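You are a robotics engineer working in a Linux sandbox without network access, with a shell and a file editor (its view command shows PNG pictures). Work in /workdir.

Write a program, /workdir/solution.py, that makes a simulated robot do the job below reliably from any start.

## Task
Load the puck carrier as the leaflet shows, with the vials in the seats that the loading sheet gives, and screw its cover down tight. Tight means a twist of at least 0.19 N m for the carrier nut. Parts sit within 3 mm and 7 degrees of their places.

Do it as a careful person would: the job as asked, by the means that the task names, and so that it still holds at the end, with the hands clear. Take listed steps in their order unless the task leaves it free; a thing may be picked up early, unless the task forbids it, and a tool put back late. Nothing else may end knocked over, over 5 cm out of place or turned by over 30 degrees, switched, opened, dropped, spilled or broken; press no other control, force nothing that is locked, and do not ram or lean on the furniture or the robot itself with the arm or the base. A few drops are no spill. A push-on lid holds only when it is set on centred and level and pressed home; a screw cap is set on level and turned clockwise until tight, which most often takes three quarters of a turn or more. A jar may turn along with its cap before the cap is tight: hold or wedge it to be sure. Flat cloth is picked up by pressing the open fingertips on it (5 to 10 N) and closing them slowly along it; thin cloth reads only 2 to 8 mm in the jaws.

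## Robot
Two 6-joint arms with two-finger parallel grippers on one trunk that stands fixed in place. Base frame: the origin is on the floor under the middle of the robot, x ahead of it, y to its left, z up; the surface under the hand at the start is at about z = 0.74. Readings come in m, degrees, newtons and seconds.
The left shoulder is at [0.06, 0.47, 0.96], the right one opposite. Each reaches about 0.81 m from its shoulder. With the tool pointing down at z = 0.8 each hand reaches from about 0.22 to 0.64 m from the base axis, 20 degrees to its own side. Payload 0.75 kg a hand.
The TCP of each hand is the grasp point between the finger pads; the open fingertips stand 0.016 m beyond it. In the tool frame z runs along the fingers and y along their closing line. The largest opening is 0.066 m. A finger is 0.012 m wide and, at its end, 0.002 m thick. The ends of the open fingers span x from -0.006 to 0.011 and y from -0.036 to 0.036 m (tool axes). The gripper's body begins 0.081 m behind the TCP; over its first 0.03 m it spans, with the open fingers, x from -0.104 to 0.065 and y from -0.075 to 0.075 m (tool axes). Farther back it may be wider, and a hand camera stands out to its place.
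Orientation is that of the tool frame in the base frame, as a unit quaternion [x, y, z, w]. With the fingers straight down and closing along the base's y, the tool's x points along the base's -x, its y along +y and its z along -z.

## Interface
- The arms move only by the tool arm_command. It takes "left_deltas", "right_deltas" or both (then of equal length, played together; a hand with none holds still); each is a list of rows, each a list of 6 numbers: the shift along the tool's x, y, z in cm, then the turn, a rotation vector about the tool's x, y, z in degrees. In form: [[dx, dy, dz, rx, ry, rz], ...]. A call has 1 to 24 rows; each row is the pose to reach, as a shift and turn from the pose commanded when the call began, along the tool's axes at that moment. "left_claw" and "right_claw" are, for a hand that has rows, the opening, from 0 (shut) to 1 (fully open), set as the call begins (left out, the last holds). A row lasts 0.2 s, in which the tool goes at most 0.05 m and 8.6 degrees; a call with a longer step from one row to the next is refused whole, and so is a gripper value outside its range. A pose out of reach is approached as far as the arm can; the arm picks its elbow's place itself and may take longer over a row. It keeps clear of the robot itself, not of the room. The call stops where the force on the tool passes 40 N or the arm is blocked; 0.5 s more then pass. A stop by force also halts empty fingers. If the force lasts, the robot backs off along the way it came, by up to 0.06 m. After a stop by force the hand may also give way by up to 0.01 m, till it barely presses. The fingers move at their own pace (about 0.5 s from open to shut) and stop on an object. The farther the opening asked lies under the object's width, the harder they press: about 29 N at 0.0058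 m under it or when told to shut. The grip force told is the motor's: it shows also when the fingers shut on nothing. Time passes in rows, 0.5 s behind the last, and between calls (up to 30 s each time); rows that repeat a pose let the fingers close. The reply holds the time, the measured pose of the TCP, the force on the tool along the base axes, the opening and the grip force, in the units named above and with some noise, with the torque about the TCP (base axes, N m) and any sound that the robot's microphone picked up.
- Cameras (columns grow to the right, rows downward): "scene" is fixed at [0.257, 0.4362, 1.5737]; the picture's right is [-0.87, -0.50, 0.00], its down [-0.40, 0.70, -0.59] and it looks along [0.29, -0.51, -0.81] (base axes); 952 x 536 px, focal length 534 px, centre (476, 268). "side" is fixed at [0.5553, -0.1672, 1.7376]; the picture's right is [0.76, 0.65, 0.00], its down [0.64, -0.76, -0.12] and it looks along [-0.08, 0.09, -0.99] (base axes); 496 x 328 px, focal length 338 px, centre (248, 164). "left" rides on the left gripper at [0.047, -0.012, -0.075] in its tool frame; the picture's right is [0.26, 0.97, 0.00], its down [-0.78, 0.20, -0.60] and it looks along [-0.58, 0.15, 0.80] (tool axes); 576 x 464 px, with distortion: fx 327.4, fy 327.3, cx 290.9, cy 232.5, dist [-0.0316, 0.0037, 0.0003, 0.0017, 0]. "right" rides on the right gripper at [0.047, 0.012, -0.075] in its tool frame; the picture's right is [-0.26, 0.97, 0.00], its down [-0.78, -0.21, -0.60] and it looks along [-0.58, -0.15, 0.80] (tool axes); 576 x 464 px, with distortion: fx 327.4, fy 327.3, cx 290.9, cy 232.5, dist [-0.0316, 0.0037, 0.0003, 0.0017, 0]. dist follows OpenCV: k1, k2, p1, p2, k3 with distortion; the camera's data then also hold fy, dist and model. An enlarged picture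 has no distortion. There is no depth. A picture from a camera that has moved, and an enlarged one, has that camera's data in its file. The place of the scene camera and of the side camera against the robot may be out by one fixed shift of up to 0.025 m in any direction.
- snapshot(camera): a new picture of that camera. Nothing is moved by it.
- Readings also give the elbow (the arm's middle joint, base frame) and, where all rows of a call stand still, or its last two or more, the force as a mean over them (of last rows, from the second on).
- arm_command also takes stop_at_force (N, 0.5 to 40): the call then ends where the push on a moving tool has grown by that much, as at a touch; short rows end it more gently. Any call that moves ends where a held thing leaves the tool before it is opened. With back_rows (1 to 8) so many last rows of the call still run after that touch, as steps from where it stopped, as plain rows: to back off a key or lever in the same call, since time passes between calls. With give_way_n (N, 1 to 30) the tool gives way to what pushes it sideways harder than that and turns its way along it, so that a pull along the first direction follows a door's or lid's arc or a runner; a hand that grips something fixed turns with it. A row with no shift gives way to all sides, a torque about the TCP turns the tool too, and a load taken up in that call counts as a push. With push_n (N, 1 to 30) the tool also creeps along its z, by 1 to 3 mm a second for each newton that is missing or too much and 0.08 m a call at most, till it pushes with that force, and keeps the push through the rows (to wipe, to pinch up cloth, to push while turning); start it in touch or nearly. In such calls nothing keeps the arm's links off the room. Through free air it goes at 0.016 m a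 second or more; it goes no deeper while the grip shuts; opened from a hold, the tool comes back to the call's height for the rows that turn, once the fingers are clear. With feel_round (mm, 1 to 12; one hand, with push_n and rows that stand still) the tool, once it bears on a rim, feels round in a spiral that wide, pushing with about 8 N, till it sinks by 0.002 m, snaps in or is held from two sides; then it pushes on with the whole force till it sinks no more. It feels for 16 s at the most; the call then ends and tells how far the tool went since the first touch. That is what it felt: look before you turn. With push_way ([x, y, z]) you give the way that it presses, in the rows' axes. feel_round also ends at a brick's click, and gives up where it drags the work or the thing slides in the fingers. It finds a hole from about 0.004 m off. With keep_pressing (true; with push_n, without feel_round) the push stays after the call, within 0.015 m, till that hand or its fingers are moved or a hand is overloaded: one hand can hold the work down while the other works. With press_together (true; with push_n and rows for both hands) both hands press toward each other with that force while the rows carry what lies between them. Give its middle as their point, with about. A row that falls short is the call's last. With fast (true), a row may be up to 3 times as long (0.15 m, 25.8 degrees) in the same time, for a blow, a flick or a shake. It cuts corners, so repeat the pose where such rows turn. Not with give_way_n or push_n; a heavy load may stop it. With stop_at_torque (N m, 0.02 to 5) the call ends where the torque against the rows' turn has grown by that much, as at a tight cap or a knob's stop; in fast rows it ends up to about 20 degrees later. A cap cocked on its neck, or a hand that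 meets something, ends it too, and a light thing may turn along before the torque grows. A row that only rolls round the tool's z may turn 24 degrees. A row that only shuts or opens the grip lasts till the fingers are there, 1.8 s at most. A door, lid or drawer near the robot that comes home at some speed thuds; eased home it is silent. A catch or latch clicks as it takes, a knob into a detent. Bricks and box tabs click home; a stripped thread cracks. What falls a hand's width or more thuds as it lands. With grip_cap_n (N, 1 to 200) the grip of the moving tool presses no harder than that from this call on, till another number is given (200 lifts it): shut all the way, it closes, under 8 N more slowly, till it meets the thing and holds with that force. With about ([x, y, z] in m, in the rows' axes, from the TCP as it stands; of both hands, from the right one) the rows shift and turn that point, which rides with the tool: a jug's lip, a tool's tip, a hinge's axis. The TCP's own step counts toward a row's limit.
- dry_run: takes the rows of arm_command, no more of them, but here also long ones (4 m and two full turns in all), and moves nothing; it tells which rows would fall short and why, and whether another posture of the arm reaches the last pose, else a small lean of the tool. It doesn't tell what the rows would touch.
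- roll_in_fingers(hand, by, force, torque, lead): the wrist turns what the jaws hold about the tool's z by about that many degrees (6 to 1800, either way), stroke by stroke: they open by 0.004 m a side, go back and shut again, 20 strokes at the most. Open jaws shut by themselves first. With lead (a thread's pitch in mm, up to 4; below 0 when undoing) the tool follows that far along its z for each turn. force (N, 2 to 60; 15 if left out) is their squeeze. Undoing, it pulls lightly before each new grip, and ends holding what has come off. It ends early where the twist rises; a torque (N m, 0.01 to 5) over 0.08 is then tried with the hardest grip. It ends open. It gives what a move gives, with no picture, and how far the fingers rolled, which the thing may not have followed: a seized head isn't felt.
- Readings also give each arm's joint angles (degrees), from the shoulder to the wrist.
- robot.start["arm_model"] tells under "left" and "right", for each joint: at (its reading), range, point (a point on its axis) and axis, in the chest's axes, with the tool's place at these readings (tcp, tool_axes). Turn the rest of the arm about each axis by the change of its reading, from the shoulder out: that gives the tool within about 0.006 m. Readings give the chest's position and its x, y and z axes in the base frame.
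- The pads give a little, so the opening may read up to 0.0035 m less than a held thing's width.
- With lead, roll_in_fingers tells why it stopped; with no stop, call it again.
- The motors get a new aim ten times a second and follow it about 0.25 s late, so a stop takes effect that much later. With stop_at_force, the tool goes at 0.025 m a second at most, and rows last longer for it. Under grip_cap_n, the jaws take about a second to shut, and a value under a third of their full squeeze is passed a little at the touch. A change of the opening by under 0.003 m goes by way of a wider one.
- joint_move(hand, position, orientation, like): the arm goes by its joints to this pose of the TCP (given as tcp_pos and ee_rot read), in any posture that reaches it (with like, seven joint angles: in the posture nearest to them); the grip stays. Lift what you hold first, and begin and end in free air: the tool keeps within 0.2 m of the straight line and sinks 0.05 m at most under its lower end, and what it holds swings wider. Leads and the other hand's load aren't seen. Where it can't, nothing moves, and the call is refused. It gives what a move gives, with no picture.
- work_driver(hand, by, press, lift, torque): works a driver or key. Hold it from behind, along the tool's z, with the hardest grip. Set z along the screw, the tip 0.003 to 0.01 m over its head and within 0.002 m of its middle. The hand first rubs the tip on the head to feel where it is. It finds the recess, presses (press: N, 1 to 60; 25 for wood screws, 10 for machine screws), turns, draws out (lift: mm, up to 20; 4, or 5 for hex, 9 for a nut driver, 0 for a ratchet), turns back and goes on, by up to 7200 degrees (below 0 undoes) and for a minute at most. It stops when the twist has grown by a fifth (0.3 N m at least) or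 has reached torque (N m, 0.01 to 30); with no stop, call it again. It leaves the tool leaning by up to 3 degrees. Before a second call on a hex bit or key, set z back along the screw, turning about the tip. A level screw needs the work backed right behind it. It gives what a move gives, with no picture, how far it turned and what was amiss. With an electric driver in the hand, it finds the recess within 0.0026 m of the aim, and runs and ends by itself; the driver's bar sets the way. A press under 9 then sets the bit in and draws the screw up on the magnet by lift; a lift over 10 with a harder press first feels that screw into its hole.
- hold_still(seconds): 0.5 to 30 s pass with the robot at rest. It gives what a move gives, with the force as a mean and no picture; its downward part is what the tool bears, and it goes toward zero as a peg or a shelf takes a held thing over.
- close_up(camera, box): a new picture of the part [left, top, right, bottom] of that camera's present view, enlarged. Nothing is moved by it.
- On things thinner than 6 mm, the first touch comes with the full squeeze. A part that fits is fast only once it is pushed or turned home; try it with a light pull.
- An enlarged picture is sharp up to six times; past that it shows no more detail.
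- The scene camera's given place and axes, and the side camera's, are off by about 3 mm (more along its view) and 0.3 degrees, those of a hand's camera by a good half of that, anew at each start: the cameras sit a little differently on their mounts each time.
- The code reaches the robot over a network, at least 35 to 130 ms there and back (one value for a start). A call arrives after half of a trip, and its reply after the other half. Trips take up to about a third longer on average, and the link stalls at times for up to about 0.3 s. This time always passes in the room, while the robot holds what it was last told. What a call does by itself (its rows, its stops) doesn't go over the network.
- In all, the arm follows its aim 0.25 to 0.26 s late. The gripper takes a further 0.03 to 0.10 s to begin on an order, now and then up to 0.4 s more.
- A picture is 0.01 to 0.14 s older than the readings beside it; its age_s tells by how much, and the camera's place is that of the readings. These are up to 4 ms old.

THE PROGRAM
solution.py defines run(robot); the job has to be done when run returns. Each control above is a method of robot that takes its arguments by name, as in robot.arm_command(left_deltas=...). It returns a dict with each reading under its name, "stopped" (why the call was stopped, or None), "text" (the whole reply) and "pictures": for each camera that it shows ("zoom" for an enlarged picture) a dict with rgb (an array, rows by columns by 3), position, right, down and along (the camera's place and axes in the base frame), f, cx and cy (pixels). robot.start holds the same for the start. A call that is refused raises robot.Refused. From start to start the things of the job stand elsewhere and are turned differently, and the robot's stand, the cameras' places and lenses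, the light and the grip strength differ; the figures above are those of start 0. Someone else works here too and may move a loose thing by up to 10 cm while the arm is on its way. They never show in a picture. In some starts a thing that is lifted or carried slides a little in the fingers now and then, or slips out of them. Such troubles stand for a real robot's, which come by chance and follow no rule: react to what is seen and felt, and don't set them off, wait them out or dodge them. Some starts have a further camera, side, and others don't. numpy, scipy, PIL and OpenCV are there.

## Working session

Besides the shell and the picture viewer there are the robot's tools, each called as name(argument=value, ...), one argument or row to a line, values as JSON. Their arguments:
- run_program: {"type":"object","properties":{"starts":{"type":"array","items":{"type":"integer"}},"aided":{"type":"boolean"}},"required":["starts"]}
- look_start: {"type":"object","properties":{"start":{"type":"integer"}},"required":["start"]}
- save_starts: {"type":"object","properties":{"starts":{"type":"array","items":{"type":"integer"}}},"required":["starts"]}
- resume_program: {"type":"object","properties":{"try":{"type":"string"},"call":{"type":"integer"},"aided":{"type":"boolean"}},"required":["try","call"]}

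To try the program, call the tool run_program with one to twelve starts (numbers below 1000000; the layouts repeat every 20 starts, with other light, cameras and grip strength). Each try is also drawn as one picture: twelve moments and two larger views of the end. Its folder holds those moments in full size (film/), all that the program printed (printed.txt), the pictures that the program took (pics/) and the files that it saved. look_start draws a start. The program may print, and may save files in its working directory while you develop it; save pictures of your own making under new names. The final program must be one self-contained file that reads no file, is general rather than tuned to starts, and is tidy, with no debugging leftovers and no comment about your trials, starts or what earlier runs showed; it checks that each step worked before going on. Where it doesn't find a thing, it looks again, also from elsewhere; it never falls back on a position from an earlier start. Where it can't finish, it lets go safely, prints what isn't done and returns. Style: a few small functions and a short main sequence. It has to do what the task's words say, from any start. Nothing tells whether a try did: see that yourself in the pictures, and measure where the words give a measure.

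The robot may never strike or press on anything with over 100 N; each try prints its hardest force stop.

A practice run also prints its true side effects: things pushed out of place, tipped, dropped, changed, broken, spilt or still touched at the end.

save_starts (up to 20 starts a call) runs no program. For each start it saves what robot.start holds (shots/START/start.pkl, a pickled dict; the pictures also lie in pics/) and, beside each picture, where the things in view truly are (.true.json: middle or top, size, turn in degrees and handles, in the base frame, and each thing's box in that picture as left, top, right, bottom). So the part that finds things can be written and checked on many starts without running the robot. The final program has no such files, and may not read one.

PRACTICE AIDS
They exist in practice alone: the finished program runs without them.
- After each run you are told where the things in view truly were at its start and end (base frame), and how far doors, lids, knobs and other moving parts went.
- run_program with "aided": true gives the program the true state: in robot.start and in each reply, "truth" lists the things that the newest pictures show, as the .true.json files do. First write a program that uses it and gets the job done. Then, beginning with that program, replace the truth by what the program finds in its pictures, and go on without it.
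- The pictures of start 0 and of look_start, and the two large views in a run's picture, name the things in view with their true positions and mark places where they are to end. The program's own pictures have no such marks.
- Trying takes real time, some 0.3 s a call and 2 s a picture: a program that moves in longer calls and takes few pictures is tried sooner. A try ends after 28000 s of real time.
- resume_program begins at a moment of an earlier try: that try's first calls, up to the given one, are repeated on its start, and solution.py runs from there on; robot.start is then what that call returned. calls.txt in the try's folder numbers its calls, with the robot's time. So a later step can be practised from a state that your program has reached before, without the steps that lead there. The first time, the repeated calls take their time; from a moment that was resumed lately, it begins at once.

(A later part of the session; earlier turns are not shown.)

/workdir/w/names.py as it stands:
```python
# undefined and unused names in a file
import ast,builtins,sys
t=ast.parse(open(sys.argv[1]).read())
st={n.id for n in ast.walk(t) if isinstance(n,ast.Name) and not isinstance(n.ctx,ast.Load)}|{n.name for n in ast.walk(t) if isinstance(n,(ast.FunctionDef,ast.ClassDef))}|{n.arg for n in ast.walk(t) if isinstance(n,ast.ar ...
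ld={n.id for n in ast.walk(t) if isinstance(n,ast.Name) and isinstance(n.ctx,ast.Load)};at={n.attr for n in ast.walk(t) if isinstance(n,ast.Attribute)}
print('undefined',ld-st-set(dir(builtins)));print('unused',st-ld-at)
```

run_program(
  starts=[71,74,75,76,77,78,79,80,81,82,83,84],
)

```text
start 71: the program ran to its end; ended at 1065 s after 850 calls; force stops 0; side effects: none; picture: runs/033_start71/film.png
truly, at the start (base frame, m): puck carrier middle [0.529, -0.053, 0.779], turned -82.0 degrees; orange vial puck middle [0.488, 0.182, 0.763], turned 98.0 degrees; teal vial puck middle [0.46, 0.299, 0.763], turned -70.0 degrees; red sample vial middle [0.621, -0.287, 0.763], turned 90.0 degrees; yellow sample vial middle [0.571, -0.212, 0.763], turned 90.0 degrees; blue sample vial middle [0.571, -0.364, 0.763], turned 90.0 degrees; green sample vial middle [0.621, -0.211, 0.763], turned 90.0 degrees; black sample vial middle [0.571, -0.288, 0.763], turned 90.0 degrees; green sample vial middle [0.571, -0.326, 0.763], turned 90.0 degrees; blue sample vial middle [0.621, -0.363, 0.763], turned 90.0 degrees; red sample vial middle [0.571, -0.25, 0.763], turned 90.0 degrees; yellow sample vial middle [0.621, -0.325, 0.763], turned 90.0 degrees; carrier cover middle [0.598, 0.271, 0.763], turned -76.0 degrees; carrier nut middle [0.527, 0.254, 0.76], turned 104.0 degrees; vial board middle [0.536, -0.288, 0.746], turned -90.0 degrees; purple sample vial middle [0.621, -0.249, 0.763], turned 90.0 degrees
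truly, at the end (base frame, m): puck carrier middle [0.314, 0.019, 0.779], turned -56.0 degrees; orange vial puck middle [0.289, 0.057, 0.763], turned 126.0 degrees; teal vial puck middle [0.339, -0.017, 0.763], turned -54.0 degrees; red sample vial middle [0.301, 0.04, 0.778], turned 59.0 degrees; yellow sample vial middle [0.319, -0.023, 0.778], turned 122.0 degrees; blue sample vial middle [0.351, 0.0, 0.778], turned 135.0 degrees; green sample vial middle [0.289, 0.078, 0.778], turned -167.0 degrees; black sample vial middle [0.309, 0.064, 0.778], turned 133.0 degrees; green sample vial middle [0.327, -0.001, 0.778], turned 157.0 degrees; blue sample vial middle [0.269, 0.064, 0.778], turned 148.0 degrees; red sample vial middle [0.339, -0.038, 0.778], turned 7.0 degrees; yellow sample vial middle [0.277, 0.04, 0.778], turned 145.0 degrees; carrier cover middle [0.314, 0.019, 0.803], turned -56.0 degrees; carrier nut middle [0.314, 0.019, 0.815], turned 3.0 degrees; vial board middle [0.536, -0.288, 0.746], turned -90.0 degrees; puck board middle [0.532, 0.255, 0.75], turned -76.0 degrees
The carrier is loaded and its nut is tight.

start 74: the program ran to its end; ended at 1039 s after 772 calls; force stops 0; side effects: none; picture: runs/033_start74/film.png
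truly, at the start (base frame, m): puck carrier middle [0.542, -0.031, 0.779], turned -87.0 degrees; orange vial puck middle [0.469, 0.168, 0.763], turned 85.0 degrees; teal vial puck middle [0.467, 0.288, 0.763], turned -83.0 degrees; red sample vial middle [0.614, -0.285, 0.763], turned 86.0 degrees; yellow sample vial middle [0.569, -0.206, 0.763], turned 86.0 degrees; blue sample vial middle [0.56, -0.358, 0.763], turned 86.0 degrees; green sample vial middle [0.619, -0.209, 0.763], turned 86.0 degrees; black sample vial middle [0.565, -0.282, 0.763], turned 86.0 degrees; green sample vial middle [0.562, -0.32, 0.763], turned 86.0 degrees; blue sample vial middle [0.609, -0.361, 0.763], turned 86.0 degrees; red sample vial middle [0.567, -0.244, 0.763], turned 86.0 degrees; yellow sample vial middle [0.612, -0.323, 0.763], turned 86.0 degrees; carrier cover middle [0.596, 0.23, 0.763], turned -89.0 degrees; carrier nut middle [0.523, 0.229, 0.76], turned 91.0 degrees; puck board middle [0.528, 0.229, 0.75], turned -89.0 degrees; vial board middle [0.53, -0.28, 0.746], turned -94.0 degrees
truly, at the end (base frame, m): puck carrier middle [0.312, -0.001, 0.779], turned -118.0 degrees; orange vial puck middle [0.333, 0.04, 0.763], turned 61.0 degrees; teal vial puck middle [0.291, -0.04, 0.763], turned -117.0 degrees; red sample vial middle [0.323, 0.022, 0.778], turned 129.0 degrees; yellow sample vial middle [0.276, -0.024, 0.778], turned 112.0 degrees; blue sample vial middle [0.311, -0.043, 0.778], turned 130.0 degrees; green sample vial middle [0.352, 0.048, 0.778], turned 132.0 degrees; black sample vial middle [0.348, 0.025, 0.778], turned 72.0 degrees; green sample vial middle [0.301, -0.021, 0.778], turned -180.0 degrees; blue sample vial middle [0.331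, 0.061, 0.778], turned 137.0 degrees; red sample vial middle [0.272, -0.049, 0.778], turned 162.0 degrees; yellow sample vial middle [0.313, 0.044, 0.778], turned 135.0 degrees; carrier cover middle [0.312, -0.001, 0.803], turned -118.0 degrees; carrier nut middle [0.312, -0.001, 0.815], turned -15.0 degrees; vial board middle [0.529, -0.28, 0.746], turned -94.0 degrees; puck board middle [0.528, 0.229, 0.75], turned -89.0 degrees
The carrier is loaded and its nut is tight.

start 75: the program ran to its end; ended at 1010 s after 785 calls; force stops 0; side effects: none; picture: runs/033_start75/film.png
truly, at the start (base frame, m): puck carrier middle [0.539, -0.017, 0.779], turned -89.0 degrees; orange vial puck middle [0.474, 0.181, 0.763], turned 78.0 degrees; teal vial puck middle [0.487, 0.3, 0.763], turned -90.0 degrees; red sample vial middle [0.596, -0.293, 0.763], turned 75.0 degrees; yellow sample vial middle [0.567, -0.207, 0.763], turned 75.0 degrees; blue sample vial middle [0.528, -0.354, 0.763], turned 75.0 degrees; green sample vial middle [0.615, -0.22, 0.763], turned 75.0 degrees; black sample vial middle [0.547, -0.281, 0.763], turned 75.0 degrees; green sample vial middle [0.538, -0.317, 0.763], turned 75.0 degrees; blue sample vial middle [0.576, -0.367, 0.763], turned 75.0 degrees; red sample vial middle [0.557, -0.244, 0.763], turned 75.0 degrees; yellow sample vial middle [0.586, -0.33, 0.763], turned 75.0 degrees; carrier cover middle [0.608, 0.227, 0.763], turned -96.0 degrees; carrier nut middle [0.535, 0.235, 0.76], turned 84.0 degrees; vial board middle [0.514, -0.272, 0.746], turned -105.0 degrees; purple sample vial middle [0.606, -0.257, 0.763], turned 75.0 degrees
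truly, at the end (base frame, m): puck carrier middle [0.315, -0.003, 0.779], turned -64.0 degrees; orange vial puck middle [0.296, 0.038, 0.763], turned 119.0 degrees; teal vial puck middle [0.334, -0.043, 0.763], turned -62.0 degrees; red sample vial middle [0.306, 0.02, 0.778], turned 41.0 degrees; yellow sample vial middle [0.313, -0.047, 0.778], turned 107.0 degrees; blue sample vial middle [0.349, -0.028, 0.778], turned 116.0 degrees; green sample vial middle [0.298, 0.059, 0.778], turned 169.0 degrees; black sample vial middle [0.316, 0.043, 0.778], turned 118.0 degrees; green sample vial middle [0.324, -0.024, 0.778], turned 127.0 degrees; blue sample vial middle [0.277, 0.047, 0.778], turned 131.0 degrees; red sample vial middle [0.331, -0.064, 0.778], turned 87.0 degrees; yellow sample vial middle [0.282, 0.023, 0.778], turned 130.0 degrees; carrier cover middle [0.314, -0.003, 0.803], turned -64.0 degrees; carrier nut middle [0.315, -0.003, 0.815], turned -17.0 degrees; vial board middle [0.514, -0.271, 0.746], turned -105.0 degrees; puck board middle [0.54, 0.234, 0.75], turned -96.0 degrees
The carrier is loaded and its nut is tight.

start 76: the program ran to its end; ended at 1152 s after 856 calls; force stops 0; side effects: none; picture: runs/033_start76/film.png
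truly, at the start (base frame, m): puck carrier middle [0.544, -0.043, 0.779], turned -84.0 degrees; orange vial puck middle [0.463, 0.16, 0.763], turned 77.0 degrees; teal vial puck middle [0.478, 0.279, 0.763], turned -91.0 degrees; red sample vial middle [0.59, -0.289, 0.763], turned 83.0 degrees; yellow sample vial middle [0.549, -0.207, 0.763], turned 83.0 degrees; blue sample vial middle [0.531, -0.358, 0.763], turned 83.0 degrees; green sample vial middle [0.599, -0.213, 0.763], turned 83.0 degrees; black sample vial middle [0.54, -0.283, 0.763], turned 83.0 degrees; green sample vial middle [0.535, -0.321, 0.763], turned 83.0 degrees; blue sample vial middle [0.581, -0.364, 0.763], turned 83.0 degrees; red sample vial middle [0.545, -0.245, 0.763], turned 83.0 degrees; yellow sample vial middle [0.585, -0.327, 0.763], turned 83.0 degrees; carrier cover middle [0.598, 0.203, 0.763], turned -97.0 degrees; carrier nut middle [0.525, 0.212, 0.76], turned 83.0 degrees; vial board middle [0.505, -0.279, 0.746], turned -97.0 degrees; puck board middle [0.53, 0.212, 0.75], turned -97.0 degrees
truly, at the end (base frame, m): puck carrier middle [0.32, 0.023, 0.779], turned -122.0 degrees; orange vial puck middle [0.345, 0.062, 0.763], turned 56.0 degrees; teal vial puck middle [0.296, -0.014, 0.763], turned -120.0 degrees; red sample vial middle [0.333, 0.045, 0.778], turned 113.0 degrees; yellow sample vial middle [0.282, 0.002, 0.778], turned 110.0 degrees; blue sample vial middle [0.317, -0.018, 0.778], turned 139.0 degrees; green sample vial middle [0.365, 0.07, 0.778], turned 118.0 degrees; black sample vial middle [0.358, 0.046, 0.778], turned 67.0 degrees; green sample vial middle [0.307, 0.005, 0.778], turned 78.0 degrees; blue sample vial middle [0.344, 0.083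, 0.778], turned 132.0 degrees; red sample vial middle [0.277, -0.023, 0.778], turned 153.0 degrees; yellow sample vial middle [0.324, 0.068, 0.778], turned 103.0 degrees; carrier cover middle [0.32, 0.023, 0.803], turned -122.0 degrees; carrier nut middle [0.32, 0.023, 0.815], turned -20.0 degrees; vial board middle [0.505, -0.279, 0.746], turned -97.0 degrees; puck board middle [0.531, 0.212, 0.75], turned -97.0 degrees
Trouble: a move broke off: stopped in row 10 (left hand): the held thing left the tool; the commanded pose is now the measured one.
The carrier is loaded and its nut is tight.

start 77: the program ran to its end; ended at 1043 s after 796 calls; force stops 0; side effects: none; picture: runs/033_start77/film.png
truly, at the start (base frame, m): puck carrier middle [0.534, -0.039, 0.779], turned -92.0 degrees; orange vial puck middle [0.466, 0.148, 0.763], turned 77.0 degrees; teal vial puck middle [0.481, 0.267, 0.763], turned -91.0 degrees; red sample vial middle [0.613, -0.287, 0.763], turned 97.0 degrees; yellow sample vial middle [0.555, -0.217, 0.763], turned 97.0 degrees; blue sample vial middle [0.573, -0.368, 0.763], turned 97.0 degrees; green sample vial middle [0.604, -0.211, 0.763], turned 97.0 degrees; black sample vial middle [0.564, -0.293, 0.763], turned 97.0 degrees; green sample vial middle [0.568, -0.33, 0.763], turned 97.0 degrees; blue sample vial middle [0.623, -0.362, 0.763], turned 97.0 degrees; red sample vial middle [0.559, -0.255, 0.763], turned 97.0 degrees; yellow sample vial middle [0.618, -0.324, 0.763], turned 97.0 degrees; carrier cover middle [0.6, 0.191, 0.763], turned -97.0 degrees; carrier nut middle [0.528, 0.2, 0.76], turned 83.0 degrees; puck board middle [0.533, 0.2, 0.75], turned -97.0 degrees; vial board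 middle [0.529, -0.297, 0.746], turned -83.0 degrees
truly, at the end (base frame, m): puck carrier middle [0.318, 0.008, 0.779], turned -136.0 degrees; orange vial puck middle [0.351, 0.04, 0.763], turned 42.0 degrees; teal vial puck middle [0.286, -0.022, 0.763], turned -135.0 degrees; red sample vial middle [0.336, 0.026, 0.778], turned 129.0 degrees; yellow sample vial middle [0.276, -0.003, 0.778], turned 119.0 degrees; blue sample vial middle [0.305, -0.032, 0.778], turned 139.0 degrees; green sample vial middle [0.372, 0.042, 0.778], turned 151.0 degrees; black sample vial middle [0.36, 0.021, 0.778], turned -165.0 degrees; green sample vial middle [0.301, -0.007, 0.778], turned 173.0 degrees; blue sample vial middle [0.356, 0.061, 0.778], turned 127.0 degrees; red sample vial middle [0.265, -0.025, 0.778], turned 158.0 degrees; yellow sample vial middle [0.333, 0.051, 0.778], turned 144.0 degrees; carrier cover middle [0.318, 0.008, 0.803], turned -136.0 degrees; carrier nut middle [0.318, 0.008, 0.815], turned -18.0 degrees; vial board middle [0.529, -0.297, 0.746], turned -83.0 degrees; puck board middle [0.533, 0.2, 0.75], turned -97.0 degrees
The carrier is loaded and its nut is tight.

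start 78: the program ran to its end; ended at 943 s after 700 calls; force stops 0; side effects: none; picture: runs/033_start78/film.png
truly, at the start (base frame, m): puck carrier middle [0.528, -0.015, 0.779], turned -89.0 degrees; orange vial puck middle [0.486, 0.164, 0.763], turned 90.0 degrees; teal vial puck middle [0.472, 0.284, 0.763], turned -78.0 degrees; red sample vial middle [0.609, -0.279, 0.763], turned 81.0 degrees; yellow sample vial middle [0.572, -0.196, 0.763], turned 81.0 degrees; blue sample vial middle [0.548, -0.346, 0.763], turned 81.0 degrees; green sample vial middle [0.622, -0.204, 0.763], turned 81.0 degrees; black sample vial middle [0.56, -0.271, 0.763], turned 81.0 degrees; green sample vial middle [0.554, -0.308, 0.763], turned 81.0 degrees; blue sample vial middle [0.597, -0.354, 0.763], turned 81.0 degrees; red sample vial middle [0.566, -0.233, 0.763], turned 81.0 degrees; yellow sample vial middle [0.603, -0.316, 0.763], turned 81.0 degrees; carrier cover middle [0.606, 0.238, 0.763], turned -84.0 degrees; carrier nut middle [0.534, 0.23, 0.76], turned 96.0 degrees; vial board middle [0.525, -0.265, 0.746], turned -99.0 degrees; purple sample vial middle [0.616, -0.241, 0.763], turned 81.0 degrees
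truly, at the end (base frame, m): puck carrier middle [0.323, 0.027, 0.779], turned -99.0 degrees; orange vial puck middle [0.33, 0.072, 0.763], turned 84.0 degrees; teal vial puck middle [0.316, -0.017, 0.763], turned -99.0 degrees; red sample vial middle [0.328, 0.051, 0.778], turned 145.0 degrees; yellow sample vial middle [0.298, -0.007, 0.778], turned 98.0 degrees; blue sample vial middle [0.336, -0.013, 0.778], turned 117.0 degrees; green sample vial middle [0.344, 0.088, 0.778], turned 142.0 degrees; black sample vial middle [0.349, 0.064, 0.778], turned 90.0 degrees; green sample vial middle [0.319, 0.004, 0.778], turned -176.0 degrees; blue sample vial middle [0.319, 0.09, 0.778], turned 133.0 degrees; red sample vial middle [0.302, -0.031, 0.778], turned 174.0 degrees; yellow sample vial middle [0.309, 0.068, 0.778], turned 149.0 degrees; carrier cover middle [0.323, 0.027, 0.803], turned -99.0 degrees; carrier nut middle [0.323, 0.027, 0.815], turned -7.0 degrees; vial board middle [0.525, -0.265, 0.746], turned -100.0 degrees; puck board middle [0.539, 0.231, 0.75], turned -84.0 degrees
The carrier is loaded and its nut is tight.

start 79: the program ran to its end; ended at 974 s after 748 calls; force stops 0; side effects: none; picture: runs/033_start79/film.png
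truly, at the start (base frame, m): puck carrier middle [0.528, -0.015, 0.779], turned -88.0 degrees; orange vial puck middle [0.486, 0.158, 0.763], turned 93.0 degrees; teal vial puck middle [0.468, 0.277, 0.763], turned -75.0 degrees; red sample vial middle [0.595, -0.281, 0.763], turned 79.0 degrees; yellow sample vial middle [0.56, -0.197, 0.763], turned 79.0 degrees; blue sample vial middle [0.531, -0.346, 0.763], turned 79.0 degrees; green sample vial middle [0.609, -0.207, 0.763], turned 79.0 degrees; black sample vial middle [0.546, -0.272, 0.763], turned 79.0 degrees; green sample vial middle [0.539, -0.309, 0.763], turned 79.0 degrees; blue sample vial middle [0.581, -0.356, 0.763], turned 79.0 degrees; red sample vial middle [0.553, -0.234, 0.763], turned 79.0 degrees; yellow sample vial middle [0.588, -0.319, 0.763], turned 79.0 degrees; carrier cover middle [0.603, 0.237, 0.763], turned -81.0 degrees; carrier nut middle [0.531, 0.226, 0.76], turned 99.0 degrees; vial board middle [0.512, -0.265, 0.746], turned -101.0 degrees; purple sample vial middle [0.602, -0.244, 0.763], turned 79.0 degrees
truly, at the end (base frame, m): puck carrier middle [0.312, 0.0, 0.779], turned -65.0 degrees; orange vial puck middle [0.294, 0.041, 0.763], turned 116.0 degrees; teal vial puck middle [0.331, -0.04, 0.763], turned -65.0 degrees; red sample vial middle [0.303, 0.023, 0.778], turned 174.0 degrees; yellow sample vial middle [0.311, -0.043, 0.778], turned 105.0 degrees; blue sample vial middle [0.347, -0.026, 0.778], turned 121.0 degrees; green sample vial middle [0.297, 0.063, 0.778], turned -179.0 degrees; black sample vial middle [0.314, 0.045, 0.778], turned 121.0 degrees; green sample vial middle [0.323, -0.021, 0.778], turned 128.0 degrees; blue sample vial middle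 [0.275, 0.051, 0.778], turned 135.0 degrees; red sample vial middle [0.327, -0.06, 0.778], turned 91.0 degrees; yellow sample vial middle [0.279, 0.027, 0.778], turned 131.0 degrees; carrier cover middle [0.312, 0.0, 0.803], turned -65.0 degrees; carrier nut middle [0.312, 0.0, 0.815], turned -4.0 degrees; vial board middle [0.511, -0.265, 0.746], turned -101.0 degrees; puck board middle [0.536, 0.227, 0.75], turned -81.0 degrees
The carrier is loaded and its nut is tight.

start 80: the program ran to its end; ended at 985 s after 739 calls; force stops 0; side effects: none; picture: runs/033_start80/film.png
truly, at the start (base frame, m): puck carrier middle [0.541, -0.036, 0.779], turned -94.0 degrees; orange vial puck middle [0.48, 0.158, 0.763], turned 89.0 degrees; teal vial puck middle [0.468, 0.277, 0.763], turned -79.0 degrees; red sample vial middle [0.627, -0.267, 0.763], turned 91.0 degrees; yellow sample vial middle [0.575, -0.192, 0.763], turned 91.0 degrees; blue sample vial middle [0.579, -0.344, 0.763], turned 91.0 degrees; green sample vial middle [0.625, -0.191, 0.763], turned 91.0 degrees; black sample vial middle [0.577, -0.268, 0.763], turned 91.0 degrees; green sample vial middle [0.578, -0.306, 0.763], turned 91.0 degrees; blue sample vial middle [0.629, -0.343, 0.763], turned 91.0 degrees; red sample vial middle [0.576, -0.23, 0.763], turned 91.0 degrees; yellow sample vial middle [0.628, -0.305, 0.763], turned 91.0 degrees; carrier cover middle [0.601, 0.23, 0.763], turned -85.0 degrees; carrier nut middle [0.529, 0.223, 0.76], turned 95.0 degrees; vial board middle [0.542, -0.269, 0.746], turned -89.0 degrees; purple sample vial middle [0.626, -0.229, 0.763], turned 91.0 degrees
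truly, at the end (base frame, m): puck carrier middle [0.318, -0.011, 0.779], turned -138.0 degrees; orange vial puck middle [0.352, 0.02, 0.763], turned 42.0 degrees; teal vial puck middle [0.285, -0.04, 0.763], turned -140.0 degrees; red sample vial middle [0.337, 0.006, 0.778], turned 114.0 degrees; yellow sample vial middle [0.277, -0.02, 0.778], turned 97.0 degrees; blue sample vial middle [0.302, -0.051, 0.778], turned 148.0 degrees; green sample vial middle [0.373, 0.022, 0.778], turned 122.0 degrees; black sample vial middle [0.361, 0.001, 0.778], turned -172.0 degrees; green sample vial middle [0.301, -0.026, 0.778], turned 167.0 degrees; blue sample vial middle [0.357, 0.04, 0.778], turned 121.0 degrees; red sample vial middle [0.264, -0.041, 0.778], turned 151.0 degrees; yellow sample vial middle [0.334, 0.031, 0.778], turned 136.0 degrees; carrier cover middle [0.318, -0.011, 0.803], turned -138.0 degrees; carrier nut middle [0.318, -0.011, 0.815], turned -6.0 degrees; puck board middle [0.534, 0.223, 0.75], turned -85.0 degrees; vial board middle [0.542, -0.269, 0.746], turned -89.0 degrees
The carrier is loaded and its nut is tight.

start 81: the program ran to its end; ended at 938 s after 717 calls; force stops 0; side effects: none; picture: runs/033_start81/film.png
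truly, at the start (base frame, m): puck carrier middle [0.538, -0.049, 0.779], turned -92.0 degrees; orange vial puck middle [0.475, 0.179, 0.763], turned 92.0 degrees; teal vial puck middle [0.459, 0.298, 0.763], turned -76.0 degrees; red sample vial middle [0.596, -0.269, 0.763], turned 91.0 degrees; yellow sample vial middle [0.545, -0.194, 0.763], turned 91.0 degrees; blue sample vial middle [0.548, -0.346, 0.763], turned 91.0 degrees; green sample vial middle [0.595, -0.193, 0.763], turned 91.0 degrees; black sample vial middle [0.546, -0.27, 0.763], turned 91.0 degrees; green sample vial middle [0.547, -0.308, 0.763], turned 91.0 degrees; blue sample vial middle [0.598, -0.345, 0.763], turned 91.0 degrees; red sample vial middle [0.545, -0.232, 0.763], turned 91.0 degrees; yellow sample vial middle [0.597, -0.307, 0.763], turned 91.0 degrees; carrier cover middle [0.594, 0.255, 0.763], turned -82.0 degrees; carrier nut middle [0.521, 0.245, 0.76], turned 98.0 degrees; vial board middle [0.511, -0.271, 0.746], turned -89.0 degrees; purple sample vial middle [0.595, -0.231, 0.763], turned 91.0 degrees
truly, at the end (base frame, m): puck carrier middle [0.312, 0.023, 0.779], turned -126.0 degrees; orange vial puck middle [0.338, 0.06, 0.763], turned 53.0 degrees; teal vial puck middle [0.286, -0.013, 0.763], turned -128.0 degrees; red sample vial middle [0.326, 0.043, 0.778], turned 133.0 degrees; yellow sample vial middle [0.275, 0.004, 0.778], turned 123.0 degrees; blue sample vial middle [0.306, -0.021, 0.778], turned 141.0 degrees; green sample vial middle [0.359, 0.066, 0.778], turned 126.0 degrees; black sample vial middle [0.35, 0.043, 0.778], turned 79.0 degrees; green sample vial middle [0.299, 0.003, 0.778], turned 175.0 degrees; blue sample vial middle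 [0.339, 0.081, 0.778], turned 134.0 degrees; red sample vial middle [0.266, -0.019, 0.778], turned -179.0 degrees; yellow sample vial middle [0.319, 0.067, 0.778], turned 139.0 degrees; carrier cover middle [0.312, 0.022, 0.803], turned -126.0 degrees; carrier nut middle [0.312, 0.023, 0.815], turned -2.0 degrees; vial board middle [0.512, -0.271, 0.746], turned -89.0 degrees; puck board middle [0.526, 0.246, 0.75], turned -82.0 degrees
The carrier is loaded and its nut is tight.

start 82: the program ran to its end; ended at 1032 s after 794 calls; force stops 0; side effects: none; picture: runs/033_start82/film.png
truly, at the start (base frame, m): puck carrier middle [0.534, -0.035, 0.779], turned -110.0 degrees; orange vial puck middle [0.486, 0.158, 0.763], turned 99.0 degrees; teal vial puck middle [0.455, 0.274, 0.763], turned -69.0 degrees; red sample vial middle [0.635, -0.286, 0.763], turned 87.0 degrees; yellow sample vial middle [0.589, -0.208, 0.763], turned 87.0 degrees; blue sample vial middle [0.581, -0.36, 0.763], turned 87.0 degrees; green sample vial middle [0.639, -0.211, 0.763], turned 87.0 degrees; black sample vial middle [0.585, -0.284, 0.763], turned 87.0 degrees; green sample vial middle [0.583, -0.322, 0.763], turned 87.0 degrees; blue sample vial middle [0.631, -0.362, 0.763], turned 87.0 degrees; red sample vial middle [0.587, -0.246, 0.763], turned 87.0 degrees; yellow sample vial middle [0.633, -0.324, 0.763], turned 87.0 degrees; carrier cover middle [0.595, 0.249, 0.763], turned -75.0 degrees; carrier nut middle [0.524, 0.23, 0.76], turned 105.0 degrees; puck board middle [0.529, 0.231, 0.75], turned -75.0 degrees; vial board middle [0.55, -0.282, 0.746], turned -93.0 degrees
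truly, at the end (base frame, m): puck carrier middle [0.315, -0.003, 0.779], turned -106.0 degrees; orange vial puck middle [0.327, 0.04, 0.763], turned 72.0 degrees; teal vial puck middle [0.303, -0.045, 0.763], turned -105.0 degrees; red sample vial middle [0.32, 0.02, 0.778], turned 141.0 degrees; yellow sample vial middle [0.285, -0.034, 0.778], turned 123.0 degrees; blue sample vial middle [0.323, -0.044, 0.778], turned 131.0 degrees; green sample vial middle [0.344, 0.053, 0.778], turned 152.0 degrees; black sample vial middle [0.344, 0.029, 0.778], turned 84.0 degrees; green sample vial middle [0.308, -0.025, 0.778], turned 101.0 degrees; blue sample vial middle [0.321, 0.06, 0.778], turned 139.0 degrees; red sample vial middle [0.286, -0.058, 0.778], turned 174.0 degrees; yellow sample vial middle [0.306, 0.04, 0.778], turned 146.0 degrees; carrier cover middle [0.314, -0.003, 0.803], turned -106.0 degrees; carrier nut middle [0.315, -0.003, 0.815], turned 1.0 degrees; puck board middle [0.529, 0.231, 0.75], turned -75.0 degrees; vial board middle [0.549, -0.282, 0.746], turned -93.0 degrees
The carrier is loaded and its nut is tight.

start 83: the program ran to its end; ended at 977 s after 727 calls; force stops 0; side effects: none; picture: runs/033_start83/film.png
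truly, at the start (base frame, m): puck carrier middle [0.528, -0.046, 0.779], turned -99.0 degrees; orange vial puck middle [0.483, 0.165, 0.763], turned 81.0 degrees; teal vial puck middle [0.489, 0.285, 0.763], turned -87.0 degrees; red sample vial middle [0.625, -0.276, 0.763], turned 93.0 degrees; yellow sample vial middle [0.57, -0.203, 0.763], turned 93.0 degrees; blue sample vial middle [0.579, -0.355, 0.763], turned 93.0 degrees; green sample vial middle [0.62, -0.2, 0.763], turned 93.0 degrees; black sample vial middle [0.575, -0.279, 0.763], turned 93.0 degrees; green sample vial middle [0.577, -0.317, 0.763], turned 93.0 degrees; blue sample vial middle [0.629, -0.352, 0.763], turned 93.0 degrees; red sample vial middle [0.572, -0.241, 0.763], turned 93.0 degrees; yellow sample vial middle [0.627, -0.314, 0.763], turned 93.0 degrees; carrier cover middle [0.614, 0.219, 0.763], turned -93.0 degrees; carrier nut middle [0.541, 0.223, 0.76], turned 87.0 degrees; vial board middle [0.54, -0.281, 0.746], turned -87.0 degrees; purple sample vial middle [0.622, -0.238, 0.763], turned 93.0 degrees
truly, at the end (base frame, m): puck carrier middle [0.313, -0.007, 0.779], turned -122.0 degrees; orange vial puck middle [0.338, 0.032, 0.763], turned 58.0 degrees; teal vial puck middle [0.29, -0.044, 0.763], turned -124.0 degrees; red sample vial middle [0.327, 0.014, 0.778], turned 135.0 degrees; yellow sample vial middle [0.277, -0.027, 0.778], turned 119.0 degrees; blue sample vial middle [0.31, -0.05, 0.778], turned 130.0 degrees; green sample vial middle [0.358, 0.04, 0.778], turned 137.0 degrees; black sample vial middle [0.352, 0.016, 0.778], turned 82.0 degrees; green sample vial middle [0.302, -0.027, 0.778], turned -176.0 degrees; blue sample vial middle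 [0.337, 0.053, 0.778], turned 133.0 degrees; red sample vial middle [0.27, -0.051, 0.778], turned 173.0 degrees; yellow sample vial middle [0.318, 0.037, 0.778], turned 140.0 degrees; carrier cover middle [0.314, -0.007, 0.803], turned -122.0 degrees; carrier nut middle [0.313, -0.007, 0.815], turned -14.0 degrees; vial board middle [0.54, -0.281, 0.746], turned -87.0 degrees; puck board middle [0.546, 0.222, 0.75], turned -93.0 degrees
The carrier is loaded and its nut is tight.

start 84: the program ran to its end; ended at 974 s after 749 calls; force stops 0; side effects: none; picture: runs/033_start84/film.png
truly, at the start (base frame, m): puck carrier middle [0.524, -0.047, 0.779], turned -95.0 degrees; orange vial puck middle [0.473, 0.163, 0.763], turned 80.0 degrees; teal vial puck middle [0.483, 0.283, 0.763], turned -88.0 degrees; red sample vial middle [0.607, -0.27, 0.763], turned 89.0 degrees; yellow sample vial middle [0.558, -0.194, 0.763], turned 89.0 degrees; blue sample vial middle [0.557, -0.346, 0.763], turned 89.0 degrees; green sample vial middle [0.608, -0.194, 0.763], turned 89.0 degrees; black sample vial middle [0.557, -0.27, 0.763], turned 89.0 degrees; green sample vial middle [0.557, -0.308, 0.763], turned 89.0 degrees; blue sample vial middle [0.607, -0.346, 0.763], turned 89.0 degrees; red sample vial middle [0.558, -0.232, 0.763], turned 89.0 degrees; yellow sample vial middle [0.607, -0.308, 0.763], turned 89.0 degrees; carrier cover middle [0.605, 0.213, 0.763], turned -94.0 degrees; carrier nut middle [0.533, 0.219, 0.76], turned 86.0 degrees; vial board middle [0.522, -0.269, 0.746], turned -91.0 degrees; puck board middle [0.538, 0.218, 0.75], turned -94.0 degrees
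truly, at the end (base frame, m): puck carrier middle [0.328, 0.02, 0.779], turned -121.0 degrees; orange vial puck middle [0.352, 0.059, 0.763], turned 57.0 degrees; teal vial puck middle [0.304, -0.018, 0.763], turned -121.0 degrees; red sample vial middle [0.341, 0.041, 0.778], turned 129.0 degrees; yellow sample vial middle [0.291, -0.002, 0.778], turned 123.0 degrees; blue sample vial middle [0.325, -0.022, 0.778], turned 137.0 degrees; green sample vial middle [0.371, 0.066, 0.778], turned 132.0 degrees; black sample vial middle [0.365, 0.042, 0.778], turned 77.0 degrees; green sample vial middle [0.315, 0.001, 0.778], turned -178.0 degrees; blue sample vial middle [0.351, 0.08, 0.778], turned 137.0 degrees; red sample vial middle [0.285, -0.026, 0.778], turned 176.0 degrees; yellow sample vial middle [0.332, 0.064, 0.778], turned 133.0 degrees; carrier cover middle [0.328, 0.019, 0.803], turned -121.0 degrees; carrier nut middle [0.328, 0.02, 0.815], turned -16.0 degrees; vial board middle [0.522, -0.27, 0.746], turned -91.0 degrees; puck board middle [0.538, 0.218, 0.75], turned -94.0 degrees
The carrier is loaded and its nut is tight.
```

```bash
cd /workdir && cp -r w/src w/src_033 2>/dev/null; cat w/build.sh; w/build.sh final; wc -l solution.py; grep -n '_log\|DEV\|open(\|imwrite\|pickle\|truth' solution.py; python3 w/names.py solution.py; awk 'length>120' solution.py | wc -l; python3 -c "import ast;ast.parse(open('solution.py').read());print('ok')"
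```

```text
#!/bin/bash
cd /workdir; cat w/src/[0-8]*.py > solution.py; [ "$1" = final ] || { sed -i 's/^    return max(ratings) > /    _log("STUDY",*["%.2f@%.0f"%(r,tilt_of(f)) for r,f in zip(ratings,frames)],_s(thing.pose),_s(pictures))\n&/' solution.py; cat w/dev.py >> solution.py; }; python3 -c "import ast;ast.parse(open('solution.py').read())"
1434 solution.py
undefined set()
unused {'_', '__init__', 'run'}
0
ok
```

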